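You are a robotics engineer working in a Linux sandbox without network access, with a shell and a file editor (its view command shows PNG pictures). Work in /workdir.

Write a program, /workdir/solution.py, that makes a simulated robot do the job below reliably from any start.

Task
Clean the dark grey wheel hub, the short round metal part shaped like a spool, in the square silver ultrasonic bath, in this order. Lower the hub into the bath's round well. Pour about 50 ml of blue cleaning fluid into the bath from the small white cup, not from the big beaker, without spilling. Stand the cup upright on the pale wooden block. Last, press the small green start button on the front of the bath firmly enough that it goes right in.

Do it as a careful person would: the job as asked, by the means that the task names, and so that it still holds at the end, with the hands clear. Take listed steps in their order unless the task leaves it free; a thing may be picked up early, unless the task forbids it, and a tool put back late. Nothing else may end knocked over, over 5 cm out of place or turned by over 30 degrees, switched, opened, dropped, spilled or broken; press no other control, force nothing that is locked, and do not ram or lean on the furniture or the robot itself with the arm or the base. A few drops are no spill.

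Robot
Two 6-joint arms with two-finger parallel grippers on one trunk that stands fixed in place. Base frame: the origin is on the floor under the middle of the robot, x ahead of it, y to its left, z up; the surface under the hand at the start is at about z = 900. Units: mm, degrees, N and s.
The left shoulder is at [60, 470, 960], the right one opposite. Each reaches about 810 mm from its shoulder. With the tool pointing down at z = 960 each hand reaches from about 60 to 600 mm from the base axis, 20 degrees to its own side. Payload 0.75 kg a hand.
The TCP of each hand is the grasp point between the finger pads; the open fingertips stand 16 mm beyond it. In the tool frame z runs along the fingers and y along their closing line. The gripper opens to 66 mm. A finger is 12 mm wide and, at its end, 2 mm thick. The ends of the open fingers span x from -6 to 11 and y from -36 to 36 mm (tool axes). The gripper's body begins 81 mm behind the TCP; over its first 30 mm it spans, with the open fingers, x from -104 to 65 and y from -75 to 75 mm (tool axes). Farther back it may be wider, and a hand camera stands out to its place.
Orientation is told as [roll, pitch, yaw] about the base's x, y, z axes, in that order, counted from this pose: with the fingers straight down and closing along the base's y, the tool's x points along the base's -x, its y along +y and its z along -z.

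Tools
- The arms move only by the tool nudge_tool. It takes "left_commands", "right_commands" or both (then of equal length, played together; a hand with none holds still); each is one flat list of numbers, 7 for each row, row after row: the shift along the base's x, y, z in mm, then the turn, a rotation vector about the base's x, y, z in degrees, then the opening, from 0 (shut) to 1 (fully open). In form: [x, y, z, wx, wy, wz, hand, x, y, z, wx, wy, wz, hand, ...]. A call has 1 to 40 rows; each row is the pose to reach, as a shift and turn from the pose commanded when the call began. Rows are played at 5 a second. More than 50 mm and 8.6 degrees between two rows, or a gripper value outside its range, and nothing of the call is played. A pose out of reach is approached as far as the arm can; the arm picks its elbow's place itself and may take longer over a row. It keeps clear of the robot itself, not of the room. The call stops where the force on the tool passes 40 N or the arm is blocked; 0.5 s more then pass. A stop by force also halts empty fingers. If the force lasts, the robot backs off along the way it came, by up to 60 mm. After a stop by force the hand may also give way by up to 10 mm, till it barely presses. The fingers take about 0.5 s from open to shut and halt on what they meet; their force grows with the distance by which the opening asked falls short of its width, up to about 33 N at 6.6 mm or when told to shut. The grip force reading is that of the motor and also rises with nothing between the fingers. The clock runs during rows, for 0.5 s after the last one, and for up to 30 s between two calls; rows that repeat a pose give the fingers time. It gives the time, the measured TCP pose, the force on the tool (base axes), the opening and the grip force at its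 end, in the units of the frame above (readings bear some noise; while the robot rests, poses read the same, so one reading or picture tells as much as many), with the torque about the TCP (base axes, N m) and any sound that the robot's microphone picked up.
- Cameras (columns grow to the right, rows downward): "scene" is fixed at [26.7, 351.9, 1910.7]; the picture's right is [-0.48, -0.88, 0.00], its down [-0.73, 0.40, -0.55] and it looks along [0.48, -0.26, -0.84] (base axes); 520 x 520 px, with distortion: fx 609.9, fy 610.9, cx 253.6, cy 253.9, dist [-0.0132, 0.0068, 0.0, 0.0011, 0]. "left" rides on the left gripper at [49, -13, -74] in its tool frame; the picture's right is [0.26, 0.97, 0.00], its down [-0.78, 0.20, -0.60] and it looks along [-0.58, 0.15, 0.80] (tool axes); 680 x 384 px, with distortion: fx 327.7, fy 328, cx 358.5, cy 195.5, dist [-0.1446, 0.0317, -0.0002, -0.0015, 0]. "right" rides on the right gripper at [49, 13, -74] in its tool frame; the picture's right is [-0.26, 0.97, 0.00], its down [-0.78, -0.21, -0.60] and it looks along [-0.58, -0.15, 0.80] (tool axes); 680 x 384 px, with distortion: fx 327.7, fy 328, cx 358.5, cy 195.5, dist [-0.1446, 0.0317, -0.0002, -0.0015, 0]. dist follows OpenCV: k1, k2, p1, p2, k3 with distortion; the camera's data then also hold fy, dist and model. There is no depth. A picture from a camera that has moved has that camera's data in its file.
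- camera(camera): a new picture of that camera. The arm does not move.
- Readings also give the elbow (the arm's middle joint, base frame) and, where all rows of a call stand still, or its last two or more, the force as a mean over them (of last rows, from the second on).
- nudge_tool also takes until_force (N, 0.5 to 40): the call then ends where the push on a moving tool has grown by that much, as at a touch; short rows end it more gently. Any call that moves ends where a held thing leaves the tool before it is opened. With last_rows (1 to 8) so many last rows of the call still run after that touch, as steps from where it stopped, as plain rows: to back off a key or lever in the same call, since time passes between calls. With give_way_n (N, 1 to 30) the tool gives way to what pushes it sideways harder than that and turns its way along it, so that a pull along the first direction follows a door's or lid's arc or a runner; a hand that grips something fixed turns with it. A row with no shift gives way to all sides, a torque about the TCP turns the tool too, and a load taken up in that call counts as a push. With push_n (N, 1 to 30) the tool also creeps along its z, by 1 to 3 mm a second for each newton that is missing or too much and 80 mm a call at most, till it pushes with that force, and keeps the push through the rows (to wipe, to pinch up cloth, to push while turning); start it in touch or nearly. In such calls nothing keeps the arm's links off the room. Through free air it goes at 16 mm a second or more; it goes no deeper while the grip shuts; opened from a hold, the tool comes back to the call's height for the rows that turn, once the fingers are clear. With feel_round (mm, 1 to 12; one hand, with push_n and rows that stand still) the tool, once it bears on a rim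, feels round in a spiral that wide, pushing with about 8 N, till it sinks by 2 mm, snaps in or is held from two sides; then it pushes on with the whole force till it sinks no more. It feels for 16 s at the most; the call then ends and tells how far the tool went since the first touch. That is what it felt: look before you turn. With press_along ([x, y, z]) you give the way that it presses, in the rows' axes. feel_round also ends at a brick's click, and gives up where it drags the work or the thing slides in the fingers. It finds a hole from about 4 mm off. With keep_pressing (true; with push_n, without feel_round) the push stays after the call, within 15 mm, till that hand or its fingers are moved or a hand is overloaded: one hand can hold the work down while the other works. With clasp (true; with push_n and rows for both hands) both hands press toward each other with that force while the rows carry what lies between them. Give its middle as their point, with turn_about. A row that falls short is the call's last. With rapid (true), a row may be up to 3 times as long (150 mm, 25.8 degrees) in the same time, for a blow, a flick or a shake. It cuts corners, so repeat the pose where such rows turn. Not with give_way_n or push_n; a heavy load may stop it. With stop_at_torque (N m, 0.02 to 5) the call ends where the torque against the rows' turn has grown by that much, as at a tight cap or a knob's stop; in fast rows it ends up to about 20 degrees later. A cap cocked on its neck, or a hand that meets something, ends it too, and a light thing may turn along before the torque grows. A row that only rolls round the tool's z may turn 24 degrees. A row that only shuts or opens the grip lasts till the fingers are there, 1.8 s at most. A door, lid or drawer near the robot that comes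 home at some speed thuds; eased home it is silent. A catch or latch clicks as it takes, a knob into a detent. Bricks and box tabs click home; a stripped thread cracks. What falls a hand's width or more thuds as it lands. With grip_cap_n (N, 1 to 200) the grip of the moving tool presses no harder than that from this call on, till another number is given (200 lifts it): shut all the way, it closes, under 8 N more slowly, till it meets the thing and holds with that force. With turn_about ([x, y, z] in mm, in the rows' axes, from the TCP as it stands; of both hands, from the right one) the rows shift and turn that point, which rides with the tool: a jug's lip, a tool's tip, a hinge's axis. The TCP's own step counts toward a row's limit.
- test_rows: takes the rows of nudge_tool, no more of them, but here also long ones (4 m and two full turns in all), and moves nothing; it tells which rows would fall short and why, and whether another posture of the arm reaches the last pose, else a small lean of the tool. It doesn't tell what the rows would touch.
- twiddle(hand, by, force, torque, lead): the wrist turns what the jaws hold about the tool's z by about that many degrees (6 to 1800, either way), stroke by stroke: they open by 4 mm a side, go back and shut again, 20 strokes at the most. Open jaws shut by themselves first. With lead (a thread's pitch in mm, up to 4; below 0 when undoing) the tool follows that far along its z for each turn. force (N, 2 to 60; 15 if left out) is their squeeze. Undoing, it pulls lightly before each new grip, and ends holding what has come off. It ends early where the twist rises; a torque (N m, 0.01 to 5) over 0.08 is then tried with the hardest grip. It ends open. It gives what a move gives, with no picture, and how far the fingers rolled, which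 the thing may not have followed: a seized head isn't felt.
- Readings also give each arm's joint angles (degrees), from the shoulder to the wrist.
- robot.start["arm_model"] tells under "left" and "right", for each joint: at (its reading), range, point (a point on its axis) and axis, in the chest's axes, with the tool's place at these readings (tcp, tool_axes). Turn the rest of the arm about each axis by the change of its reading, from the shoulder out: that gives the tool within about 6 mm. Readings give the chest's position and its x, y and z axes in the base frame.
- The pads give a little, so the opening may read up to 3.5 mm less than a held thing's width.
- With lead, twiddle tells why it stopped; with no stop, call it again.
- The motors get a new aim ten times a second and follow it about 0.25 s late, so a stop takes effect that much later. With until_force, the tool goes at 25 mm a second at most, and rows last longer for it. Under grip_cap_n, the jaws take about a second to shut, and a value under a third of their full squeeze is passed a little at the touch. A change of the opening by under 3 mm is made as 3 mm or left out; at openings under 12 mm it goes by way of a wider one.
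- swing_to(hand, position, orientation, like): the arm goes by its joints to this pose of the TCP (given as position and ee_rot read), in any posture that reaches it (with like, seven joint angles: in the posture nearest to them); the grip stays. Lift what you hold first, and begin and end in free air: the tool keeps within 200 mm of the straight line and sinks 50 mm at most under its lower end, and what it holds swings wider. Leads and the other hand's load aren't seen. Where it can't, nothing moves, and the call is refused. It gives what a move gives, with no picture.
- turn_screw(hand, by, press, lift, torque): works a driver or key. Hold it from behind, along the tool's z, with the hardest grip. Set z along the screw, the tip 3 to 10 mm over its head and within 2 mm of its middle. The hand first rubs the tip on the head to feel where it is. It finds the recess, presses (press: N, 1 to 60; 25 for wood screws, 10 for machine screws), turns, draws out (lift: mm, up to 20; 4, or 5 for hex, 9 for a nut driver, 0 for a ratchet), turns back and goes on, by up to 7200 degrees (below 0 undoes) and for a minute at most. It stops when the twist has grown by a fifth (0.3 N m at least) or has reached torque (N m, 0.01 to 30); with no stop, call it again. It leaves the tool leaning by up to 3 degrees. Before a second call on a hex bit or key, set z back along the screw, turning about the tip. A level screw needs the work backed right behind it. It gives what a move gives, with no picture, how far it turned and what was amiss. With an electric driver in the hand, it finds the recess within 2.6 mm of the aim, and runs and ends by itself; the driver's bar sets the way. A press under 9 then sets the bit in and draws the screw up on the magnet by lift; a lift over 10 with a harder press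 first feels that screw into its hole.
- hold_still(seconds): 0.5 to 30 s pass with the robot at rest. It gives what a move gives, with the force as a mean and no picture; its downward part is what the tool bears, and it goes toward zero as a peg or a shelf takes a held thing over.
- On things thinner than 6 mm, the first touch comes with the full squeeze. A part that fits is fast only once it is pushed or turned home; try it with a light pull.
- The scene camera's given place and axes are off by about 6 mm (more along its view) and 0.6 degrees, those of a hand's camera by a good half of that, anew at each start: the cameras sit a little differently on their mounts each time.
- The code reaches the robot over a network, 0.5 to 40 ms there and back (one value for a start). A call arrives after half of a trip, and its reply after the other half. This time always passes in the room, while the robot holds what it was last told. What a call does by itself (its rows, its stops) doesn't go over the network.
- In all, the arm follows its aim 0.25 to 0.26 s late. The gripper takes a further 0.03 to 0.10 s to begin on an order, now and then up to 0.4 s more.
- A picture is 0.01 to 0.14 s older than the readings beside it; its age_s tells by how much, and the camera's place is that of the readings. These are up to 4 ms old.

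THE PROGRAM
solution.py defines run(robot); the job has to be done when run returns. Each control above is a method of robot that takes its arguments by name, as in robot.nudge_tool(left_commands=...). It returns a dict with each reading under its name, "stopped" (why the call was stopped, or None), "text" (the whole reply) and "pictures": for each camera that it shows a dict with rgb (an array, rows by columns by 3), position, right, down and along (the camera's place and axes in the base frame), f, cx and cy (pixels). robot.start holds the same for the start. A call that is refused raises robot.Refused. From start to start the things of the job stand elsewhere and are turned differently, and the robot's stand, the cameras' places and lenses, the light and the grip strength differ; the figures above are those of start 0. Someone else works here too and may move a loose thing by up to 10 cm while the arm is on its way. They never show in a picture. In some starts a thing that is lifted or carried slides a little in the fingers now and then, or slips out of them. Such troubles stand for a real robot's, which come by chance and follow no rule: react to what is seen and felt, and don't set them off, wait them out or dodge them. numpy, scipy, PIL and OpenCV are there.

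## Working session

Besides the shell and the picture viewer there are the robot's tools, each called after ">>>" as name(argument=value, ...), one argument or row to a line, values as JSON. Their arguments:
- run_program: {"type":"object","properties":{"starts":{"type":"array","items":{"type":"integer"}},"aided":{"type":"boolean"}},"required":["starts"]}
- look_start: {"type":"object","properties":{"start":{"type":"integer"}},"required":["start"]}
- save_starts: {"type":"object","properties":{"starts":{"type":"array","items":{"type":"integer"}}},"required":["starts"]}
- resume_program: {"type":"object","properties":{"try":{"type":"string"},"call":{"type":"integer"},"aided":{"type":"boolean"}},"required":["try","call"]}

Start 0 reads:
t: 0.0
left_position: [300.1, 469.7, 1157.6]
left_ee_rot: [0.1, 0.3, 0.1]
left_force: [-0.7, -1.1, 0.6]
left_wrist_torque: [-0.01, -0.08, -0.02]
left_width: 66.0
left_grasp_force: 0.0
left_joint angles: [0.2, -19.4, 0.0, 91.0, -0.1, 108.8, 0.1]
left_elbow: [16.9, 470.0, 1262.7]
right_position: [300.0, -469.7, 1157.8]
right_ee_rot: [0.1, 0.4, -0.1]
right_force: [-0.7, 0.3, -0.1]
right_wrist_torque: [0.05, -0.02, 0.01]
right_width: 66.0
right_grasp_force: 0.1
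right_joint angles: [0.0, -19.3, 0.0, 90.9, 0.1, 108.8, 0.1]
right_elbow: [17.0, -470.0, 1263.1]
chest position: [0.1, -0.2, 959.6]
chest axes: [[1.0, 0.0, 0.0], [0.0, 1.0, 0.0], [0.0, 0.0, 1.0]]
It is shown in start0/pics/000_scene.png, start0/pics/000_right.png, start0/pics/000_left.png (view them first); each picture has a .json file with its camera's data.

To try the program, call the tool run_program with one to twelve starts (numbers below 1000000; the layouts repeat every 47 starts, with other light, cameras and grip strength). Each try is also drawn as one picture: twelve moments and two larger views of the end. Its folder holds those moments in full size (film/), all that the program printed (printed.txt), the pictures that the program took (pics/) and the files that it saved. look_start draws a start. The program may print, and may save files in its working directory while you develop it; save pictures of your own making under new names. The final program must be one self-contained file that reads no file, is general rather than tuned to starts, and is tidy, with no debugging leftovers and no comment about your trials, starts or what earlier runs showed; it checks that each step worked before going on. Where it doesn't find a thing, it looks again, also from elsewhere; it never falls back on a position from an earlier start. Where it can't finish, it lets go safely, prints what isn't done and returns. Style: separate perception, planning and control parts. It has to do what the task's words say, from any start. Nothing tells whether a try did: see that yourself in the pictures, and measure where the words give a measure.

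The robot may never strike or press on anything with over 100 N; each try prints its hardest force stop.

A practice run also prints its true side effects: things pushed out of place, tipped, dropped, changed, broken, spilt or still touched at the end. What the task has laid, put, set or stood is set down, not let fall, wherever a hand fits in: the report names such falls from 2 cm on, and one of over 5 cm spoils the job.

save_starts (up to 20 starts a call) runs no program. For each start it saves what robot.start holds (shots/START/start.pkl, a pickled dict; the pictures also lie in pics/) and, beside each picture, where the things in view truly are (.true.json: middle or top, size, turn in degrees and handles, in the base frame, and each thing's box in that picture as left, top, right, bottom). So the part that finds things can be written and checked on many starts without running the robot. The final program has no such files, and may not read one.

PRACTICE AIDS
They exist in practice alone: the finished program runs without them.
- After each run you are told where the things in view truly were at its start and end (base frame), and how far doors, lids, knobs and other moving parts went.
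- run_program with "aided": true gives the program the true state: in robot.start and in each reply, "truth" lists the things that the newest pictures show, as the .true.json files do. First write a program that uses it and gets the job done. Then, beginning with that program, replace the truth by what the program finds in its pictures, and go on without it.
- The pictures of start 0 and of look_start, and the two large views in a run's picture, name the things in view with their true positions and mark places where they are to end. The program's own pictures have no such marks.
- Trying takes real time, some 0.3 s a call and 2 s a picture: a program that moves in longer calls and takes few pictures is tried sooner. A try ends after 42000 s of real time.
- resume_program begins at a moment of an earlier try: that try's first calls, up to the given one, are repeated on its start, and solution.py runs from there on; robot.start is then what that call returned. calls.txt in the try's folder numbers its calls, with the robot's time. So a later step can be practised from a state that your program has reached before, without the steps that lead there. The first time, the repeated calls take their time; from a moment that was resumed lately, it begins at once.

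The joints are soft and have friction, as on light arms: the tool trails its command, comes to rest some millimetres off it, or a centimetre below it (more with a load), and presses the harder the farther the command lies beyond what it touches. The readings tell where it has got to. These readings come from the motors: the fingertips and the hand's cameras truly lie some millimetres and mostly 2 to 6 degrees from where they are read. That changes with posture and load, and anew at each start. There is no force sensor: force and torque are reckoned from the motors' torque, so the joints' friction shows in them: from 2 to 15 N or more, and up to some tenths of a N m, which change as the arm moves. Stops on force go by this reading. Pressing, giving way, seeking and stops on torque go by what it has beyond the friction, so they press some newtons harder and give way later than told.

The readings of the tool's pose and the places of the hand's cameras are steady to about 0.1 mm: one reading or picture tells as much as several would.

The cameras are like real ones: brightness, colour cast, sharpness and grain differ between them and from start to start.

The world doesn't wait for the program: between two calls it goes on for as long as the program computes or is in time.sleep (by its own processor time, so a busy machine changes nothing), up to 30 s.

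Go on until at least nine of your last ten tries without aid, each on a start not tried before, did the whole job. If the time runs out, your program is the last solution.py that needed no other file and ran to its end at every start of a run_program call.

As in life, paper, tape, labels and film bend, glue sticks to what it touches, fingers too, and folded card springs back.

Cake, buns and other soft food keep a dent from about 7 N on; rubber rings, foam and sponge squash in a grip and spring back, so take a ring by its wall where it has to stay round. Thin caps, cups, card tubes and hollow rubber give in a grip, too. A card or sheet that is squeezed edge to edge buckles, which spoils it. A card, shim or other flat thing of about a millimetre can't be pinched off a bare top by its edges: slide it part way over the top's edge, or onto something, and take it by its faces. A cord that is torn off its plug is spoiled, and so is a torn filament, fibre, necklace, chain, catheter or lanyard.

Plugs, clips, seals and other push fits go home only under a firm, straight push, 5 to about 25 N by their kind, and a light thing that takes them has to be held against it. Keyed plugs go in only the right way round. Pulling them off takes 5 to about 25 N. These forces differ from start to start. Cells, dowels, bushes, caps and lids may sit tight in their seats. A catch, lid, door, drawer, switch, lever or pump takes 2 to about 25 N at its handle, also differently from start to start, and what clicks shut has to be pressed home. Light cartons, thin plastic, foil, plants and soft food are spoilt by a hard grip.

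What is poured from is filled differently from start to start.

```bash
cd /workdir; ls -laR . | head -50; cat start0/pics/*.json; nproc; free -g; python3 -c "import cv2, scipy, numpy; print(cv2.__version__, scipy.__version__, numpy.__version__)"; pip list 2>/dev/null
```

```text
.:
total 16
drwxr-xr-x  4 agent agent 4096 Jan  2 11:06 .
drwxr-xr-x 22 root  root  4096 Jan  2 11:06 ..
drwxr-xr-x  2 agent agent 4096 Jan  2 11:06 pics
drwxr-xr-x  3 agent agent 4096 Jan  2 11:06 start0

./pics:
total 8
drwxr-xr-x 2 agent agent 4096 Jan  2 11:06 .
drwxr-xr-x 4 agent agent 4096 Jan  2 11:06 ..

./start0:
total 12
drwxr-xr-x 3 agent agent 4096 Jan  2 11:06 .
drwxr-xr-x 4 agent agent 4096 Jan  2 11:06 ..
drwxr-xr-x 2 agent agent 4096 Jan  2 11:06 pics

./start0/pics:
total 1148
drwxr-xr-x 2 agent agent   4096 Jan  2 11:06 .
drwxr-xr-x 3 agent agent   4096 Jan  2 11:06 ..
-rw-r--r-- 1 agent agent    276 Jan  1  1970 000_left.json
-rw-r--r-- 1 agent agent 391432 Jan  1  1970 000_left.png
-rw-r--r-- 1 agent agent    278 Jan  1  1970 000_right.json
-rw-r--r-- 1 agent agent 326280 Jan  1  1970 000_right.png
-rw-r--r-- 1 agent agent    269 Jan  1  1970 000_scene.json
-rw-r--r-- 1 agent agent 432543 Jan  1  1970 000_scene.png
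{"position": [252.1, 456.5, 1232.9], "right": [-0.2574, 0.9663, 0.0033], "down": [0.7788, 0.2054, 0.5927], "along": [0.5721, 0.1551, -0.8054], "f": 327.7, "cx": 358.5, "cy": 195.5, "fy": 328.0, "dist": [-0.1446, 0.0317, -0.0002, -0.0015, 0], "model": "radial", "age_s": 0.032}{"position": [251.9, -458.7, 1231.7], "right": [0.2576, 0.9663, 0.0006], "down": [0.7792, -0.2081, 0.5912], "along": [0.5714, -0.1518, -0.8065], "f": 327.7, "cx": 358.5, "cy": 195.5, "fy": 328.0, "dist": [-0.1446, 0.0317, -0.0002, -0.0015, 0], "model": "radial", "age_s": 0.014}{"position": [26.7, 351.9, 1910.7], "right": [-0.4777, -0.8785, 0.0], "down": [-0.7345, 0.3994, -0.5487], "along": [0.482, -0.2621, -0.836], "f": 609.9, "cx": 253.6, "cy": 253.9, "fy": 610.9, "dist": [-0.0132, 0.0068, 0.0, 0.0011, 0], "model": "radial", "age_s": 0.092}2
               total        used        free      shared  buff/cache   available
Mem:               3           0           3           0           0           3
Swap:              0           0           0
4.12.0 1.16.1 2.3.5
```

View /workdir/start0/pics/000_scene.png

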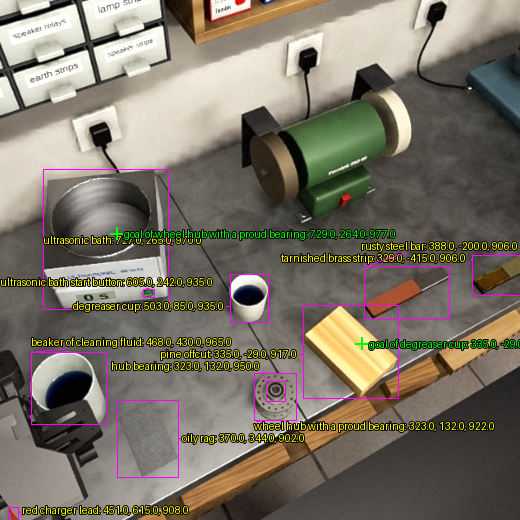

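View /workdir/start0/pics/000_right.png

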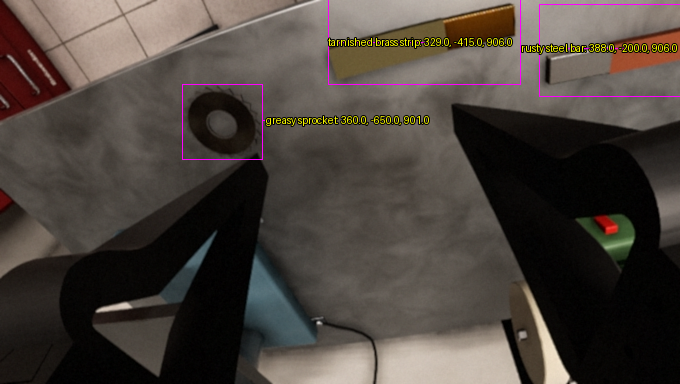

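View /workdir/start0/pics/000_left.png

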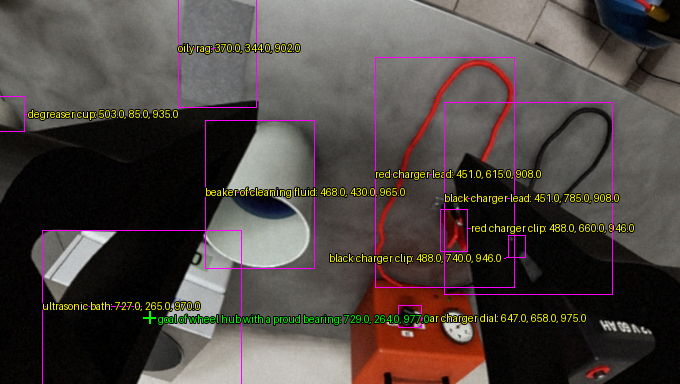

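>>> save_starts(
  starts=[0,1,2,3,4,5,6,7,8,9,10,11,12,13,14,15,16,17,18,19],
)

```text
shots/0: start.pkl, pics/000_scene.true.json, pics/000_right.true.json, pics/000_left.true.json
shots/1: start.pkl, pics/000_scene.true.json, pics/000_right.true.json, pics/000_left.true.json
shots/2: start.pkl, pics/000_scene.true.json, pics/000_right.true.json, pics/000_left.true.json
shots/3: start.pkl, pics/000_scene.true.json, pics/000_right.true.json, pics/000_left.true.json
shots/4: start.pkl, pics/000_scene.true.json, pics/000_right.true.json, pics/000_left.true.json
shots/5: start.pkl, pics/000_scene.true.json, pics/000_right.true.json, pics/000_left.true.json
shots/6: start.pkl, pics/000_scene.true.json, pics/000_right.true.json, pics/000_left.true.json
shots/7: start.pkl, pics/000_scene.true.json, pics/000_right.true.json, pics/000_left.true.json
shots/8: start.pkl, pics/000_scene.true.json, pics/000_right.true.json, pics/000_left.true.json
shots/9: start.pkl, pics/000_scene.true.json, pics/000_right.true.json, pics/000_left.true.json
shots/10: start.pkl, pics/000_scene.true.json, pics/000_right.true.json, pics/000_left.true.json
shots/11: start.pkl, pics/000_scene.true.json, pics/000_right.true.json, pics/000_left.true.json
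shots/12: start.pkl, pics/000_scene.true.json, pics/000_right.true.json, pics/000_left.true.json
shots/13: start.pkl, pics/000_scene.true.json, pics/000_right.true.json, pics/000_left.true.json
shots/14: start.pkl, pics/000_scene.true.json, pics/000_right.true.json, pics/000_left.true.json
shots/15: start.pkl, pics/000_scene.true.json, pics/000_right.true.json, pics/000_left.true.json
shots/16: start.pkl, pics/000_scene.true.json, pics/000_right.true.json, pics/000_left.true.json
shots/17: start.pkl, pics/000_scene.true.json, pics/000_right.true.json, pics/000_left.true.json
shots/18: start.pkl, pics/000_scene.true.json, pics/000_right.true.json, pics/000_left.true.json
shots/19: start.pkl, pics/000_scene.true.json, pics/000_right.true.json, pics/000_left.true.json
```

```bash
cd /workdir; ls shots/0 shots/0/pics; cat shots/0/pics/000_scene.true.json; echo; python3 -c "
import pickle,pprint
s=pickle.load(open('shots/0/start.pkl','rb'))
for k,v in s.items():
    if k=='pictures':
        for c,p in v.items(): print(c,{a:(b if a!='rgb' else b.shape) for a,b in p.items()})
    else: print(k,':',end=' '); pprint.pprint(v,width=200)
"
```

```text
shots/0:
pics
start.pkl

shots/0/pics:
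000_left.json
000_left.png
000_left.true.json
000_right.json
000_right.png
000_right.true.json
000_scene.json
000_scene.png
000_scene.true.json
{"time_s": 0.0, "things": [{"name": "wheel hub with a proud bearing", "centre": [323.0, 132.0, 922.0], "size": [68.0, 68.0, 45.0], "yaw": -153.0, "tilt": 0, "foot_top_z": [900.0, 945.0], "box": [254, 373, 296, 420]}, {"name": "ultrasonic bath", "centre": [727.0, 265.0, 970.0], "size": [200.0, 205.0, 140.0], "yaw": -111.0, "tilt": 0, "foot_top_z": [900.0, 1040.0], "box": [43, 169, 168, 309]}, {"name": "degreaser cup", "centre": [503.0, 85.0, 935.0], "size": [68.0, 66.0, 70.0], "yaw": 18.0, "tilt": 0, "foot_top_z": [900.0, 970.0], "box": [230, 274, 268, 322]}, {"name": "pine offcut", "centre": [335.0, -29.0, 917.0], "size": [140.0, 90.0, 34.0], "yaw": 12.0, "tilt": 0, "foot_top_z": [900.0, 934.0], "box": [303, 305, 398, 398]}, {"name": "ultrasonic bath start button", "centre": [605.0, 242.0, 935.0], "handles": [[600.0, 243.0, 935.0]], "moves": "slides", "axis": [0.94, -0.35, 0.0], "now": -0.0, "shut_open": [0.0, 4.0], "box": [143, 289, 154, 297]}, {"name": "tarnished brass strip", "centre": [329.0, -415.0, 906.0], "size": [180.0, 30.0, 12.0], "yaw": 90.0, "tilt": 0, "foot_top_z": [900.0, 912.0], "box": [472, 255, 522, 295]}, {"name": "beaker of cleaning fluid", "centre": [468.0, 430.0, 965.0], "size": [96.0, 94.0, 130.0], "yaw": 90.0, "tilt": 0, "foot_top_z": [900.0, 1030.0], "box": [31, 352, 106, 424]}, {"name": "oily rag", "centre": [370.0, 344.0, 902.0], "corners": [[315.0, 383.0, 901.0], [315.0, 319.0, 903.0], [425.0, 317.0, 901.0], [425.0, 381.0, 901.0]], "top_z": 903.0, "own_corners": [[425.0, 317.0, 901.0], [423.0, 317.0, 903.0], [315.0, 319.0, 903.0], [316.0, 319.0, 901.0]], "lies_open": 0.72, "box": [117, 400, 178, 477]},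 {"name": "greasy sprocket", "centre": [360.0, -650.0, 901.0], "size": [87.0, 87.0, 3.0], "yaw": 90.0, "tilt": 0, "foot_top_z": [900.0, 903.0]}, {"name": "red charger lead", "centre": [451.0, 615.0, 908.0], "corners": [[313.0, 650.0, 903.0], [312.0, 592.0, 903.0], [642.0, 621.0, 906.0], [658.0, 660.0, 912.0]], "top_z": 946.0, "box": [8, 507, 18, 521]}, {"name": "red charger clip", "centre": [488.0, 660.0, 946.0], "size": [27.0, 28.0, 50.0], "yaw": 90.0, "tilt": 0, "foot_top_z": [921.0, 971.0]}, {"name": "rusty steel bar", "centre": [388.0, -200.0, 906.0], "size": [180.0, 30.0, 12.0], "yaw": -90.0, "tilt": 0, "foot_top_z": [900.0, 912.0], "box": [364, 266, 449, 319]}, {"name": "black charger clip", "centre": [488.0, 740.0, 946.0], "size": [27.0, 28.0, 50.0], "yaw": 90.0, "tilt": 0, "foot_top_z": [921.0, 971.0]}, {"name": "hub bearing", "centre": [323.0, 132.0, 950.0], "moves": "slides", "axis": [0.0, 0.0, -1.0], "now": 0.0, "shut_open": [0.0, 9.0], "box": [266, 381, 285, 401]}, {"name": "black charger lead", "centre": [451.0, 785.0, 908.0], "corners": [[314.0, 806.0, 903.0], [313.0, 749.0, 903.0], [658.0, 740.0, 912.0], [641.0, 778.0, 906.0]], "top_z": 946.0}, {"name": "car charger dial", "centre": [647.0, 658.0, 975.0], "handles": [[640.0, 658.0, 975.0]], "moves": "turns", "axis": [1.0, 0.0, 0.0], "pivot": [658.0, 658.0, 975.0], "now": 0.0, "shut_open": [0.0, 140.0]}]}
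stopped : None
text : ('t: 0.0\n'
 'left_position: [300.1, 469.7, 1157.6]\n'
 'left_ee_rot: [0.1, 0.3, 0.1]\n'
 'left_force: [-0.7, -1.1, 0.6]\n'
 'left_wrist_torque: [-0.01, -0.08, -0.02]\n'
 'left_width: 66.0\n'
 'left_grasp_force: 0.0\n'
 'left_joint angles: [0.2, -19.4, 0.0, 91.0, -0.1, 108.8, 0.1]\n'
 'left_elbow: [16.9, 470.0, 1262.7]\n'
 'right_position: [300.0, -469.7, 1157.8]\n'
 'right_ee_rot: [0.1, 0.4, -0.1]\n'
 'right_force: [-0.7, 0.3, -0.1]\n'
 'right_wrist_torque: [0.05, -0.02, 0.01]\n'
 'right_width: 66.0\n'
 'right_grasp_force: 0.1\n'
 'right_joint angles: [0.0, -19.3, 0.0, 90.9, 0.1, 108.8, 0.1]\n'
 'right_elbow: [17.0, -470.0, 1263.1]\n'
 'chest position: [0.1, -0.2, 959.6]\n'
 'chest axes: [[1.0, 0.0, 0.0], [0.0, 1.0, 0.0], [0.0, 0.0, 1.0]]')
t : 0.0
left_position : [300.1, 469.7, 1157.6]
left_ee_rot : [0.1, 0.3, 0.1]
left_force : [-0.7, -1.1, 0.6]
left_wrist_torque : [-0.01, -0.08, -0.02]
left_width : 66.0
left_grasp_force : 0.0
left_joint angles : [0.2, -19.4, 0.0, 91.0, -0.1, 108.8, 0.1]
left_elbow : [16.9, 470.0, 1262.7]
right_position : [300.0, -469.7, 1157.8]
right_ee_rot : [0.1, 0.4, -0.1]
right_force : [-0.7, 0.3, -0.1]
right_wrist_torque : [0.05, -0.02, 0.01]
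right_width : 66.0
right_grasp_force : 0.1
right_joint angles : [0.0, -19.3, 0.0, 90.9, 0.1, 108.8, 0.1]
right_elbow : [17.0, -470.0, 1263.1]
chest position : [0.1, -0.2, 959.6]
chest axes : [[1.0, 0.0, 0.0], [0.0, 1.0, 0.0], [0.0, 0.0, 1.0]]
scene {'position': array([  26.7,  351.9, 1910.7]), 'right': array([-0.4777, -0.8785,  0.    ]), 'down': array([-0.7345,  0.3994, -0.5487]), 'along': array([ 0.482 , -0.2621, -0.836 ]), 'f': 609.9, 'cx': 253.6, 'cy': 253.9, 'fy': 610.9, 'dist': array([-0.0132,  0.0068,  0.    ,  0.0011,  0.    ]), 'model': 'radial', 'age_s': 0.092, 'rgb': (520, 520, 3)}
right {'position': array([ 251.9, -458.7, 1231.7]), 'right': array([2.576e-01, 9.663e-01, 6.000e-04]), 'down': array([ 0.7792, -0.2081,  0.5912]), 'along': array([ 0.5714, -0.1518, -0.8065]), 'f': 327.7, 'cx': 358.5, 'cy': 195.5, 'fy': 328.0, 'dist': array([-0.1446,  0.0317, -0.0002, -0.0015,  0.    ]), 'model': 'radial', 'age_s': 0.014, 'rgb': (384, 680, 3)}
left {'position': array([ 252.1,  456.5, 1232.9]), 'right': array([-0.2574,  0.9663,  0.0033]), 'down': array([0.7788, 0.2054, 0.5927]), 'along': array([ 0.5721,  0.1551, -0.8054]), 'f': 327.7, 'cx': 358.5, 'cy': 195.5, 'fy': 328.0, 'dist': array([-0.1446,  0.0317, -0.0002, -0.0015,  0.    ]), 'model': 'radial', 'age_s': 0.032, 'rgb': (384, 680, 3)}
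arm_model : {'left': {'at': [0.15, -19.36, 0.0, 90.97, -0.1, 108.77, 0.13],
          'axis': [[0.0, 0.0, -1.0], [0.0026, 1.0, 0.0], [0.0, 0.0, 0.0], [0.0026, 1.0, 0.0], [-0.9489, 0.0025, -0.3155], [0.0021, 1.0, 0.0016], [0.0067, -0.0016, 1.0]],
          'point': [[60.0, 470.0, -48.1], [60.0, 470.0, 0.0], [60.0, 470.0, 0.0], [16.7, 470.1, 302.8], [206.5, 469.6, 365.9], [301.4, 469.4, 397.4], [300.7, 469.5, 292.7]],
          'range': [[-175.0, 175.0], [-104.0, 70.0], [0.0, 0.0], [2.0, 178.0], [-175.0, 175.0], [-105.0, 126.0], [-175.0, 175.0]],
          'slides': [False, False, False, False, False, False, False],
          'tcp': [300.1, 469.7, 197.7],
          'tool_axes': [[-1.0, -0.001, 0.0059], [-0.001, 1.0, 0.0017], [-0.0059, 0.0017, -1.0]]},
 'right': {'at': [-0.02, -19.34, 0.0, 90.93, 0.13, 108.83, 0.09],
           'axis': [[0.0, 0.0, 1.0], [0.0004, 1.0, 0.0], [0.0, 0.0, 0.0], [0.0004, 1.0, 0.0], [0.9488, -0.0004, 0.3158], [-0.0003, 1.0, 0.0021], [-0.0073, 0.0021, -1.0]],
           'point': [[60.0, -470.0, -48.0], [60.0, -470.0, 0.0], [60.0, -470.0, 0.0], [16.8, -470.0, 302.8], [206.6, -470.1, 366.0], [301.5, -470.1, 397.5], [300.7, -469.9, 292.8]],
           'range': [[-175.0, 175.0], [-104.0, 70.0], [0.0, 0.0], [2.0, 178.0], [-175.0, 175.0], [-105.0, 126.0], [-175.0, 175.0]],
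           'slides': [False, False, False, False, False, False, False],
           'tcp': [300.1, -469.7, 197.8],
           'tool_axes': [[-1.0, 0.002, 0.0065], [0.002, 1.0, 0.0021], [-0.0065, 0.0021, -1.0]]}}
```

```bash
cd /workdir; mkdir -p viz; python3 -c "
import cv2,numpy as np
for g in range(3):
    ims=[cv2.imread(f'shots/{i}/pics/000_scene.png') for i in range(g*6,g*6+6)]
    for i,im in enumerate(ims): cv2.putText(im,str(g*6+i),(5,25),0,0.8,(0,255,255),2)
    cv2.imwrite(f'viz/m{g}.png',np.vstack([np.hstack(ims[:3]),np.hstack(ims[3:])]))
"
```

```text
(no output)
```

View /workdir/viz/m0.png

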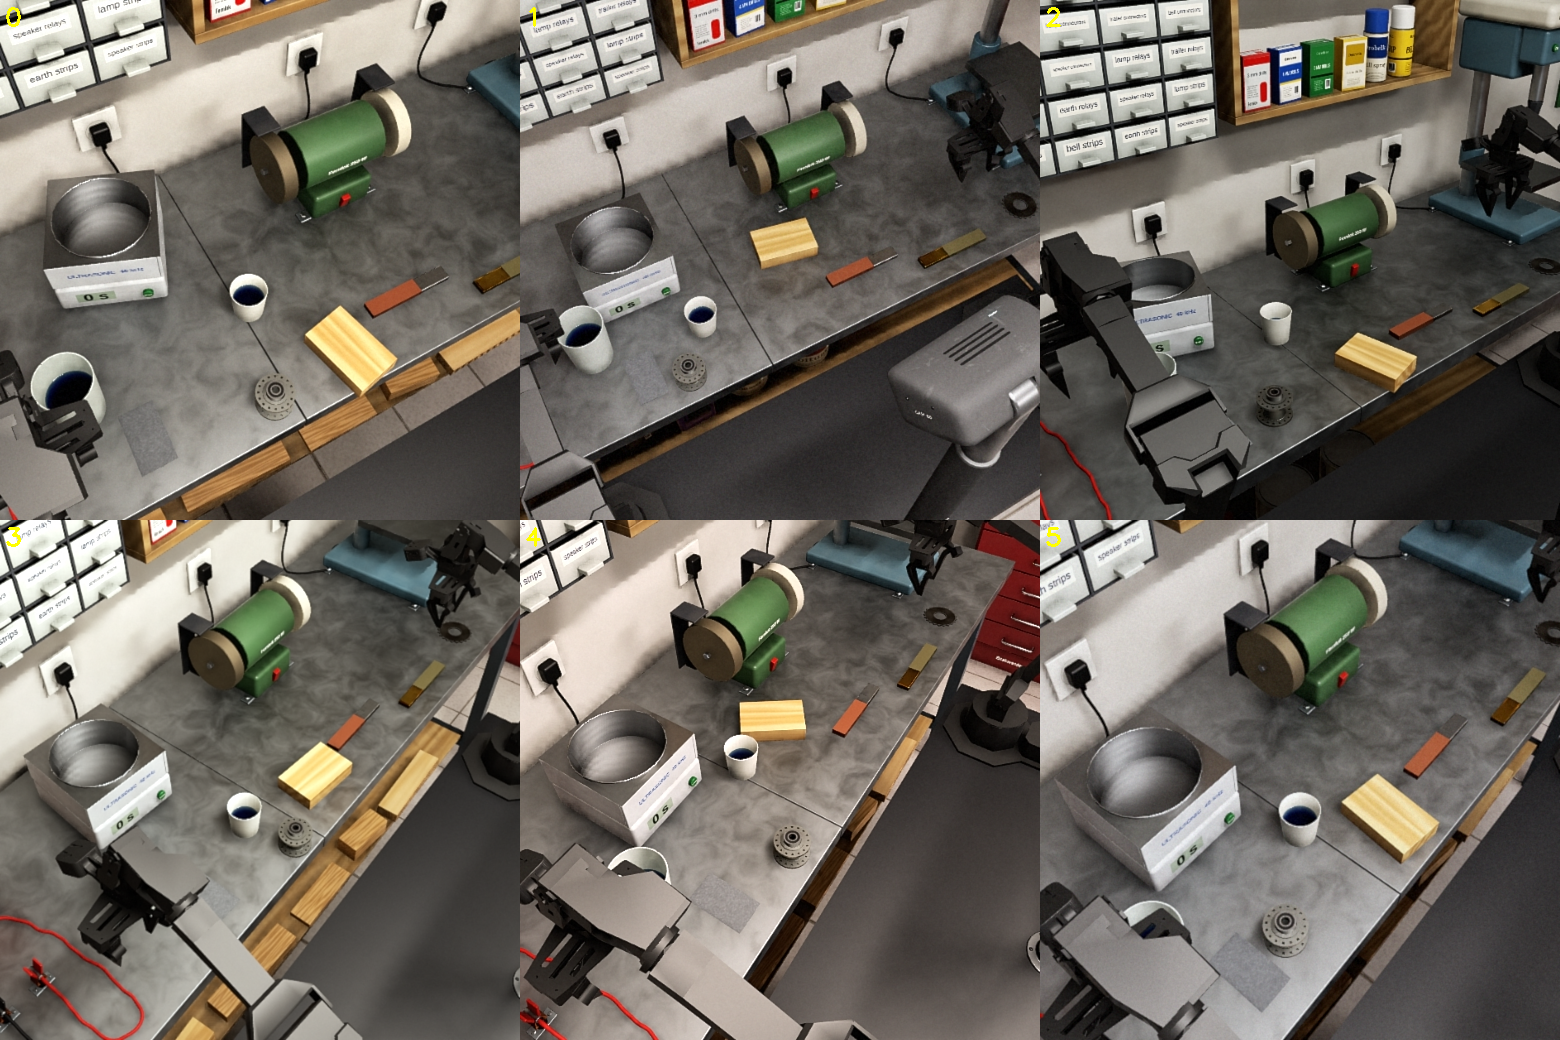

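View /workdir/viz/m1.png

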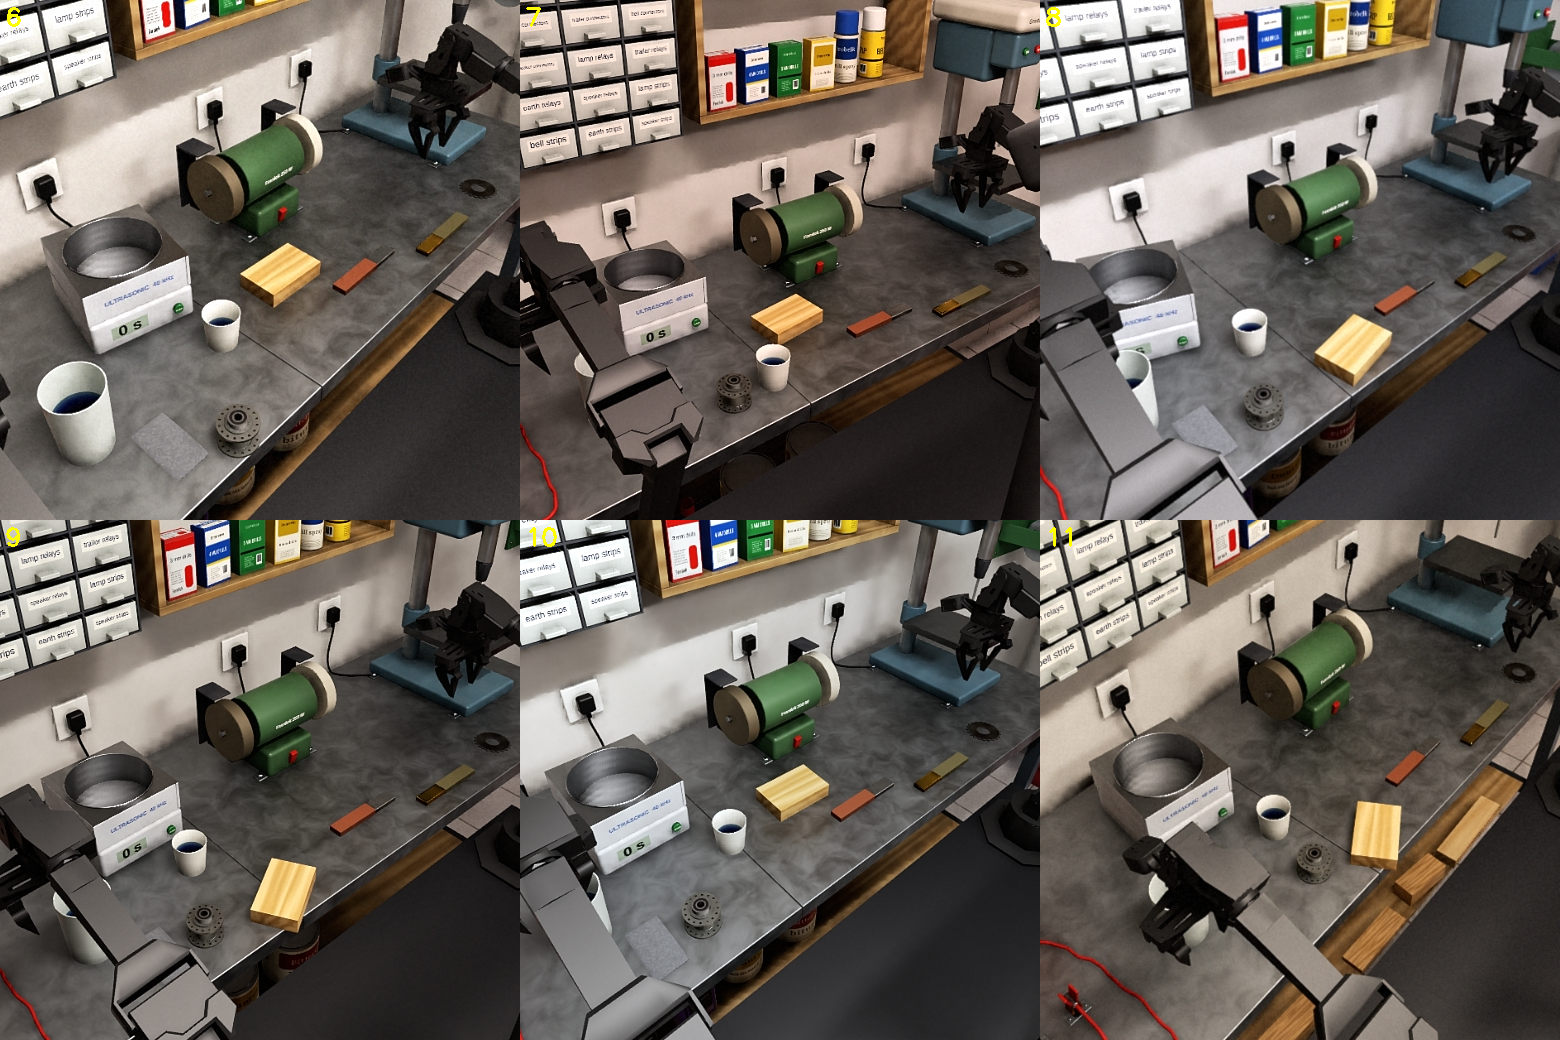

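>>> save_starts(
  starts=[20,21,22,23,24,25,26,27,28,29,30,31,32,33,34,35,36,37,38,39],
)

```text
shots/20: start.pkl, pics/000_scene.true.json, pics/000_right.true.json, pics/000_left.true.json
shots/21: start.pkl, pics/000_scene.true.json, pics/000_right.true.json, pics/000_left.true.json
shots/22: start.pkl, pics/000_scene.true.json, pics/000_right.true.json, pics/000_left.true.json
shots/23: start.pkl, pics/000_scene.true.json, pics/000_right.true.json, pics/000_left.true.json
shots/24: start.pkl, pics/000_scene.true.json, pics/000_right.true.json, pics/000_left.true.json
shots/25: start.pkl, pics/000_scene.true.json, pics/000_right.true.json, pics/000_left.true.json
shots/26: start.pkl, pics/000_scene.true.json, pics/000_right.true.json, pics/000_left.true.json
shots/27: start.pkl, pics/000_scene.true.json, pics/000_right.true.json, pics/000_left.true.json
shots/28: start.pkl, pics/000_scene.true.json, pics/000_right.true.json, pics/000_left.true.json
shots/29: start.pkl, pics/000_scene.true.json, pics/000_right.true.json, pics/000_left.true.json
shots/30: start.pkl, pics/000_scene.true.json, pics/000_right.true.json, pics/000_left.true.json
shots/31: start.pkl, pics/000_scene.true.json, pics/000_right.true.json, pics/000_left.true.json
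shots/32: start.pkl, pics/000_scene.true.json, pics/000_right.true.json, pics/000_left.true.json
shots/33: start.pkl, pics/000_scene.true.json, pics/000_right.true.json, pics/000_left.true.json
shots/34: start.pkl, pics/000_scene.true.json, pics/000_right.true.json, pics/000_left.true.json
shots/35: start.pkl, pics/000_scene.true.json, pics/000_right.true.json, pics/000_left.true.json
shots/36: start.pkl, pics/000_scene.true.json, pics/000_right.true.json, pics/000_left.true.json
shots/37: start.pkl, pics/000_scene.true.json, pics/000_right.true.json, pics/000_left.true.json
shots/38: start.pkl, pics/000_scene.true.json, pics/000_right.true.json, pics/000_left.true.json
shots/39: start.pkl, pics/000_scene.true.json, pics/000_right.true.json, pics/000_left.true.json
```

```bash
cd /workdir; cat > tab.py <<'E'
import json,pickle,numpy as np
names={'wheel hub with a proud bearing':'hub','ultrasonic bath':'bath','degreaser cup':'cup','pine offcut':'blk','ultrasonic bath start button':'btn','beaker of cleaning fluid':'bkr','oily rag':'rag','rusty steel bar':'bar'}
for i in range(40):
    T={}
    for c in ['scene','left','right']:
        for t in json.load(open(f'shots/{i}/pics/000_{c}.true.json'))['things']: T[t['name']]=t
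    s=pickle.load(open(f'shots/{i}/start.pkl','rb'))
    o=f'{i:2d} '
    for n,k in names.items():
        if n in T:
            t=T[n]; o+=f"{k} {[int(x) for x in t['centre']]}{int(t.get('yaw',0)) if k in('bath','blk') else ''} "
    print(o)
    if i<40: print('     sizes',[[int(x) for x in T[n]['size']] for n in list(names)[:4] if n in T],'cam',s['pictures']['scene']['position'],s['pictures']['scene']['f'],s['left_position'])
E
python3 tab.py
```

```text
 0 hub [323, 132, 922] bath [727, 265, 970]-111 cup [503, 85, 935] blk [335, -29, 917]12 btn [605, 242, 935] bkr [468, 430, 965] rag [370, 344, 902] bar [388, -200, 906] 
     sizes [[68, 68, 45], [200, 205, 140], [68, 66, 70], [140, 90, 34]] cam [  26.7  351.9 1910.7] 609.9 [300.1, 469.7, 1157.6]
 1 hub [276, 215, 922] bath [581, 247, 970]-91 cup [373, 142, 935] blk [477, -117, 917]79 btn [474, 183, 935] bkr [418, 380, 965] rag [320, 294, 902] bar [338, -250, 906] 
     sizes [[68, 68, 45], [200, 205, 140], [68, 66, 70], [140, 90, 34]] cam [-323.9  334.3 2167. ] 654.9 [300.2, 470.5, 1157.4]
 2 hub [304, 142, 922] bath [670, 187, 970]-108 cup [496, -6, 935] blk [287, -102, 917]-165 btn [549, 157, 935] bkr [418, 330, 965] rag [320, 244, 902] bar [338, -300, 906] 
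     sizes [[68, 68, 45], [200, 205, 140], [68, 66, 70], [140, 90, 34]] cam [-458.1  702.8 1757.1] 659.3 [300.2, 470.0, 1157.4]
 3 hub [308, 50, 922] bath [697, 195, 970]-95 cup [413, 79, 935] blk [369, -111, 917]-96 btn [585, 139, 935] bkr [468, 330, 965] rag [370, 244, 902] bar [388, -300, 906] 
     sizes [[68, 68, 45], [200, 205, 140], [68, 66, 70], [140, 90, 34]] cam [-108.4  727.4 2067.8] 695.4 [299.8, 468.9, 1157.8]
 4 hub [272, 101, 922] bath [616, 150, 970]-90 cup [461, -15, 935] blk [476, -155, 917]36 btn [510, 85, 935] bkr [418, 330, 965] rag [320, 244, 902] bar [338, -300, 906] 
     sizes [[68, 68, 45], [200, 205, 140], [68, 66, 70], [140, 90, 34]] cam [  28.2  571.2 1788. ] 547.3 [300.3, 469.7, 1157.8]
 5 hub [313, 223, 922] bath [616, 200, 970]-90 cup [415, 65, 935] blk [311, -48, 917]-8 btn [510, 135, 935] bkr [418, 380, 965] rag [320, 294, 902] bar [338, -250, 906] 
     sizes [[68, 68, 45], [200, 205, 140], [68, 66, 70], [140, 90, 34]] cam [  48.6  528.1 1828.5] 641.2 [300.7, 470.1, 1157.6]
 6 hub [251, 119, 922] bath [627, 48, 970]-103 cup [415, -11, 935] blk [446, -209, 917]-92 btn [509, 8, 935] bkr [418, 280, 965] rag [320, 194, 902] bar [338, -350, 906] 
     sizes [[68, 68, 45], [200, 205, 140], [68, 66, 70], [140, 90, 34]] cam [-146.9  515.  1707.3] 611.4 [300.3, 470.6, 1156.9]
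 7 hub [309, 169, 922] bath [646, 183, 970]-92 cup [311, 75, 935] blk [451, -65, 917]-84 btn [537, 122, 935] bkr [418, 380, 965] rag [320, 294, 902] bar [338, -250, 906] 
     sizes [[68, 68, 45], [200, 205, 140], [68, 66, 70], [140, 90, 34]] cam [-492.5  660.9 1763. ] 641.7 [300.5, 470.4, 1157.7]
 8 hub [289, 196, 922] bath [628, 256, 970]-108 cup [438, 114, 935] blk [289, -27, 917]102 btn [507, 227, 935] bkr [418, 380, 965] rag [320, 294, 902] bar [338, -250, 906] 
     sizes [[68, 68, 45], [200, 205, 140], [68, 66, 70], [140, 90, 34]] cam [-174.6  537.  1635. ] 506.4 [300.0, 470.4, 1157.9]
 9 hub [307, 212, 922] bath [649, 183, 970]-88 cup [460, 129, 935] blk [272, 50, 917]-59 btn [544, 115, 935] bkr [418, 380, 965] rag [320, 294, 902] bar [338, -250, 906] 
     sizes [[68, 68, 45], [200, 205, 140], [68, 66, 70], [140, 90, 34]] cam [-376.6  679.6 1893.2] 691.7 [299.8, 470.3, 1157.4]
10 hub [310, 259, 922] bath [616, 250, 970]-90 cup [425, 111, 935] blk [449, -82, 917]-92 btn [510, 185, 935] bkr [418, 430, 965] rag [320, 344, 902] bar [338, -200, 906] 
     sizes [[68, 68, 45], [200, 205, 140], [68, 66, 70], [140, 90, 34]] cam [-157.6  500.9 1697.6] 502.6 [300.4, 470.7, 1157.3]
11 hub [371, 128, 922] bath [702, 207, 970]-97 cup [497, 102, 935] blk [323, -11, 917]121 btn [588, 156, 935] bkr [468, 380, 965] rag [370, 294, 902] bar [388, -250, 906] 
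     sizes [[68, 68, 45], [200, 205, 140], [68, 66, 70], [140, 90, 34]] cam [-126.1  771.9 2004.7] 695.4 [299.9, 469.5, 1158.1]
12 hub [322, 116, 922] bath [692, 261, 970]-104 cup [514, 61, 935] blk [293, -73, 917]-26 btn [573, 222, 935] bkr [418, 380, 965] rag [320, 294, 902] bar [338, -250, 906] 
     sizes [[68, 68, 45], [200, 205, 140], [68, 66, 70], [140, 90, 34]] cam [-199.3  707.  2012.7] 695.4 [300.7, 470.0, 1157.8]
13 hub [311, 75, 922] bath [643, 134, 970]-108 cup [446, 16, 935] blk [497, -145, 917]-77 btn [522, 104, 935] bkr [468, 380, 965] rag [370, 294, 902] bar [388, -250, 906] 
     sizes [[68, 68, 45], [200, 205, 140], [68, 66, 70], [140, 90, 34]] cam [-358.2  751.9 1836.6] 695.4 [300.2, 470.5, 1157.8]
14 hub [302, 170, 922] bath [557, 145, 970]-83 cup [263, 33, 935] blk [450, -93, 917]-173 btn [459, 67, 935] bkr [418, 330, 965] rag [320, 244, 902] bar [338, -300, 906] 
     sizes [[68, 68, 45], [200, 205, 140], [68, 66, 70], [140, 90, 34]] cam [-309.3 -893.8 1760.9] 695.4 [300.5, 470.4, 1157.3]
15 hub [260, 208, 922] bath [719, 267, 970]-99 cup [455, 167, 935] blk [441, 36, 917]-3 btn [604, 220, 935] bkr [418, 480, 965] rag [320, 394, 902] bar [338, -150, 906] 
     sizes [[68, 68, 45], [200, 205, 140], [68, 66, 70], [140, 90, 34]] cam [-321.1  322.4 1601.6] 382.7 [300.2, 469.6, 1157.6]
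16 hub [264, 292, 922] bath [705, 297, 973]-99 cup [283, 189, 935] blk [403, 29, 917]160 btn [591, 248, 935] bkr [418, 480, 965] rag [320, 394, 902] bar [338, -150, 906] 
     sizes [[68, 68, 45], [200, 205, 140], [68, 66, 70], [140, 90, 34]] cam [-280.5  318.  1672.5] 386.8 [300.5, 469.6, 1157.9]
17 hub [271, 68, 922] bath [684, 136, 970]-87 cup [495, -4, 935] blk [302, -75, 917]160 btn [581, 66, 935] bkr [418, 280, 965] rag [320, 194, 902] bar [338, -350, 906] 
     sizes [[68, 68, 45], [200, 205, 140], [68, 66, 70], [140, 90, 34]] cam [ 129.3 -578.1 1822.8] 546.5 [300.2, 469.7, 1157.7]
18 hub [301, 226, 922] bath [634, 307, 970]-96 cup [400, 132, 935] blk [316, -22, 917]175 btn [521, 254, 935] bkr [418, 430, 965] rag [320, 344, 902] bar [338, -200, 906] 
     sizes [[68, 68, 45], [200, 205, 140], [68, 66, 70], [140, 90, 34]] cam [-242.9  286.8 1748.6] 394.7 [300.0, 469.5, 1157.5]
19 hub [290, 211, 922] bath [640, 77, 970]-95 cup [339, 86, 935] blk [399, -33, 917]170 btn [528, 21, 935] bkr [418, 380, 965] rag [320, 294, 902] bar [338, -250, 906] 
     sizes [[68, 68, 45], [200, 205, 140], [68, 66, 70], [140, 90, 34]] cam [-187.2  773.  1975.8] 695.4 [300.2, 470.5, 1157.6]
20 hub [278, 153, 922] bath [657, 290, 970]-87 cup [424, 77, 935] blk [457, -133, 917]64 btn [555, 220, 935] bkr [418, 380, 965] rag [320, 294, 902] bar [338, -250, 906] 
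     sizes [[68, 68, 45], [200, 205, 140], [68, 66, 70], [140, 90, 34]] cam [  65.9  568.1 1801.4] 455.7 [300.1, 469.4, 1157.3]
21 hub [326, 185, 922] bath [652, 144, 970]-89 cup [477, 145, 935] blk [367, -75, 917]-171 btn [547, 77, 935] bkr [468, 380, 965] rag [370, 294, 902] bar [388, -250, 906] 
     sizes [[68, 68, 45], [200, 205, 140], [68, 66, 70], [140, 90, 34]] cam [ -30.8  602.  1700.9] 579.6 [299.8, 470.5, 1157.7]
22 hub [260, 89, 922] bath [579, 98, 970]-110 cup [389, 85, 935] blk [279, -66, 917]150 btn [457, 73, 935] bkr [418, 380, 965] rag [320, 294, 902] bar [338, -250, 906] 
     sizes [[68, 68, 45], [200, 205, 140], [68, 66, 70], [140, 90, 34]] cam [-246.3  465.6 1662.2] 666.6 [300.2, 469.6, 1158.0]
23 hub [253, 96, 922] bath [616, 100, 970]-90 cup [384, 26, 935] blk [267, -121, 917]75 btn [510, 35, 935] bkr [418, 280, 965] rag [320, 194, 902] bar [338, -350, 906] 
     sizes [[68, 68, 45], [200, 205, 140], [68, 66, 70], [140, 90, 34]] cam [-120.6  837.5 1973.5] 695.4 [300.2, 470.3, 1157.1]
24 hub [286, 90, 922] bath [674, 178, 970]-84 cup [468, 121, 935] blk [260, -116, 917]94 btn [575, 102, 935] bkr [418, 380, 965] rag [320, 294, 902] bar [338, -250, 906] 
     sizes [[68, 68, 45], [200, 205, 140], [68, 66, 70], [140, 90, 34]] cam [  48.2 -696.5 1649.9] 497.0 [300.2, 470.5, 1157.7]
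25 hub [313, 224, 922] bath [616, 200, 970]-90 cup [449, 138, 935] blk [276, 61, 917]-156 bkr [418, 380, 965] rag [320, 294, 902] bar [338, -250, 906] 
     sizes [[68, 68, 45], [200, 205, 140], [68, 66, 70], [140, 90, 34]] cam [-269.8  448.3 1607.5] 540.3 [300.4, 470.3, 1157.9]
26 hub [369, 74, 922] bath [708, 172, 970]-114 cup [501, 80, 935] blk [364, -85, 917]97 btn [584, 156, 935] bkr [468, 330, 965] rag [370, 244, 902] bar [388, -300, 906] 
     sizes [[68, 68, 45], [200, 205, 140], [68, 66, 70], [140, 90, 34]] cam [  92.6  586.2 1786.3] 538.7 [300.4, 470.5, 1157.2]
27 hub [306, 112, 922] bath [688, 165, 970]-92 cup [503, 204, 935] blk [330, -53, 917]-58 btn [580, 103, 935] bkr [468, 380, 965] rag [370, 294, 902] bar [388, -250, 906] 
     sizes [[68, 68, 45], [200, 205, 140], [68, 66, 70], [140, 90, 34]] cam [ 108.   626.7 1764.6] 494.9 [300.2, 470.5, 1157.6]
28 hub [274, 95, 922] bath [660, 157, 970]-103 cup [433, 187, 935] blk [474, -41, 917]-174 btn [541, 118, 935] bkr [418, 380, 965] rag [320, 294, 902] bar [338, -250, 906] 
     sizes [[68, 68, 45], [200, 205, 140], [68, 66, 70], [140, 90, 34]] cam [-441.9  740.6 1759.5] 683.5 [300.1, 469.7, 1157.5]
29 hub [282, 113, 922] bath [667, 299, 970]-91 cup [498, 37, 935] blk [283, -65, 917]144 btn [560, 236, 935] bkr [418, 380, 965] rag [320, 294, 902] bar [338, -250, 906] 
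     sizes [[68, 68, 45], [200, 205, 140], [68, 66, 70], [140, 90, 34]] cam [-362.   429.2 1442. ] 471.8 [299.9, 469.7, 1157.9]
30 hub [345, 171, 922] bath [698, 168, 970]-102 cup [352, 262, 935] blk [438, 1, 917]-80 btn [580, 127, 935] bkr [468, 430, 965] rag [370, 344, 902] bar [388, -200, 906] 
     sizes [[68, 68, 45], [200, 205, 140], [68, 66, 70], [140, 90, 34]] cam [  84.7  389.5 1923.2] 585.0 [300.5, 470.3, 1157.8]
31 hub [249, 124, 922] bath [575, 166, 970]-84 cup [402, 183, 935] blk [316, -45, 917]31 btn [476, 90, 935] bkr [418, 380, 965] rag [320, 294, 902] bar [338, -250, 906] 
     sizes [[68, 68, 45], [200, 205, 140], [68, 66, 70], [140, 90, 34]] cam [-284.3  612.8 2063.8] 695.4 [300.1, 470.4, 1157.0]
32 hub [293, 183, 922] bath [644, 125, 970]-104 cup [401, 86, 935] blk [329, -65, 917]-140 btn [525, 86, 935] bkr [418, 380, 965] rag [320, 294, 902] bar [338, -250, 906] 
     sizes [[68, 68, 45], [200, 205, 140], [68, 66, 70], [140, 90, 34]] cam [ -83.1  628.7 2149.8] 695.4 [299.9, 470.6, 1157.3]
33 hub [294, 119, 922] bath [579, 191, 970]-88 cup [413, 151, 935] blk [324, -26, 917]-76 btn [475, 122, 935] bkr [418, 380, 965] rag [320, 294, 902] bar [338, -250, 906] 
     sizes [[68, 68, 45], [200, 205, 140], [68, 66, 70], [140, 90, 34]] cam [  34.1 -618.3 1744.4] 468.3 [300.5, 470.5, 1158.3]
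34 hub [270, 69, 922] bath [714, 202, 970]-108 cup [404, 134, 935] blk [397, -95, 917]62 btn [593, 173, 935] bkr [418, 330, 965] rag [320, 244, 902] bar [338, -300, 906] 
     sizes [[68, 68, 45], [200, 205, 140], [68, 66, 70], [140, 90, 34]] cam [-108.7  575.5 1650.8] 485.8 [300.1, 469.9, 1157.8]
35 hub [249, 165, 922] bath [701, 219, 970]-114 cup [360, 128, 935] blk [464, -120, 917]-42 btn [577, 204, 935] bkr [418, 330, 965] rag [320, 244, 902] bar [338, -300, 906] 
     sizes [[68, 68, 45], [200, 205, 140], [68, 66, 70], [140, 90, 34]] cam [ 221.3  681.8 1753.3] 413.0 [299.9, 469.5, 1157.2]
36 hub [364, 131, 922] bath [676, 139, 970]-102 cup [483, 52, 935] blk [513, -88, 917]-9 btn [559, 96, 935] bkr [518, 380, 965] rag [420, 294, 902] bar [438, -250, 906] 
     sizes [[68, 68, 45], [200, 205, 140], [68, 66, 70], [140, 90, 34]] cam [-332.7  623.4 1958.1] 676.2 [300.4, 469.6, 1157.4]
37 hub [274, 93, 922] bath [676, 224, 970]-97 cup [443, 109, 935] blk [292, -39, 917]-9 btn [564, 172, 935] bkr [418, 330, 965] rag [320, 244, 902] bar [338, -300, 906] 
     sizes [[68, 68, 45], [200, 205, 140], [68, 66, 70], [140, 90, 34]] cam [-170.6  537.5 1635.4] 515.7 [299.9, 470.7, 1158.0]
38 hub [350, 171, 922] bath [666, 250, 970]-90 cup [519, 74, 935] blk [342, -19, 917]-141 btn [560, 185, 935] bkr [468, 430, 965] rag [370, 344, 902] bar [388, -200, 906] 
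     sizes [[68, 68, 45], [200, 205, 140], [68, 66, 70], [140, 90, 34]] cam [  -8.2  373.8 1883.5] 659.1 [300.4, 470.2, 1157.6]
39 hub [341, 195, 922] bath [679, 258, 970]-88 cup [308, 80, 935] blk [478, -85, 917]-74 btn [575, 189, 935] bkr [468, 380, 965] rag [370, 294, 902] bar [388, -250, 906] 
     sizes [[68, 68, 45], [200, 205, 140], [68, 66, 70], [140, 90, 34]] cam [ -69.2  574.4 2184.4] 695.4 [300.0, 469.6, 1157.6]
```

```bash
cd /workdir; python3 -c "
import cv2,numpy as np
ims=[cv2.imread(f'shots/{i}/pics/000_scene.png') for i in [14,15,16,17,24,33]]
for i,im in zip([14,15,16,17,24,33],ims): cv2.putText(im,str(i),(5,25),0,0.8,(0,255,255),2)
cv2.imwrite(f'viz/m2.png',np.vstack([np.hstack(ims[:3]),np.hstack(ims[3:])]))
im=cv2.imread('shots/6/pics/000_scene.png')[190:480,20:330]
cv2.imwrite('viz/z.png',cv2.resize(im,None,fx=4,fy=4,interpolation=cv2.INTER_CUBIC))
"
```

```text
(no output)
```

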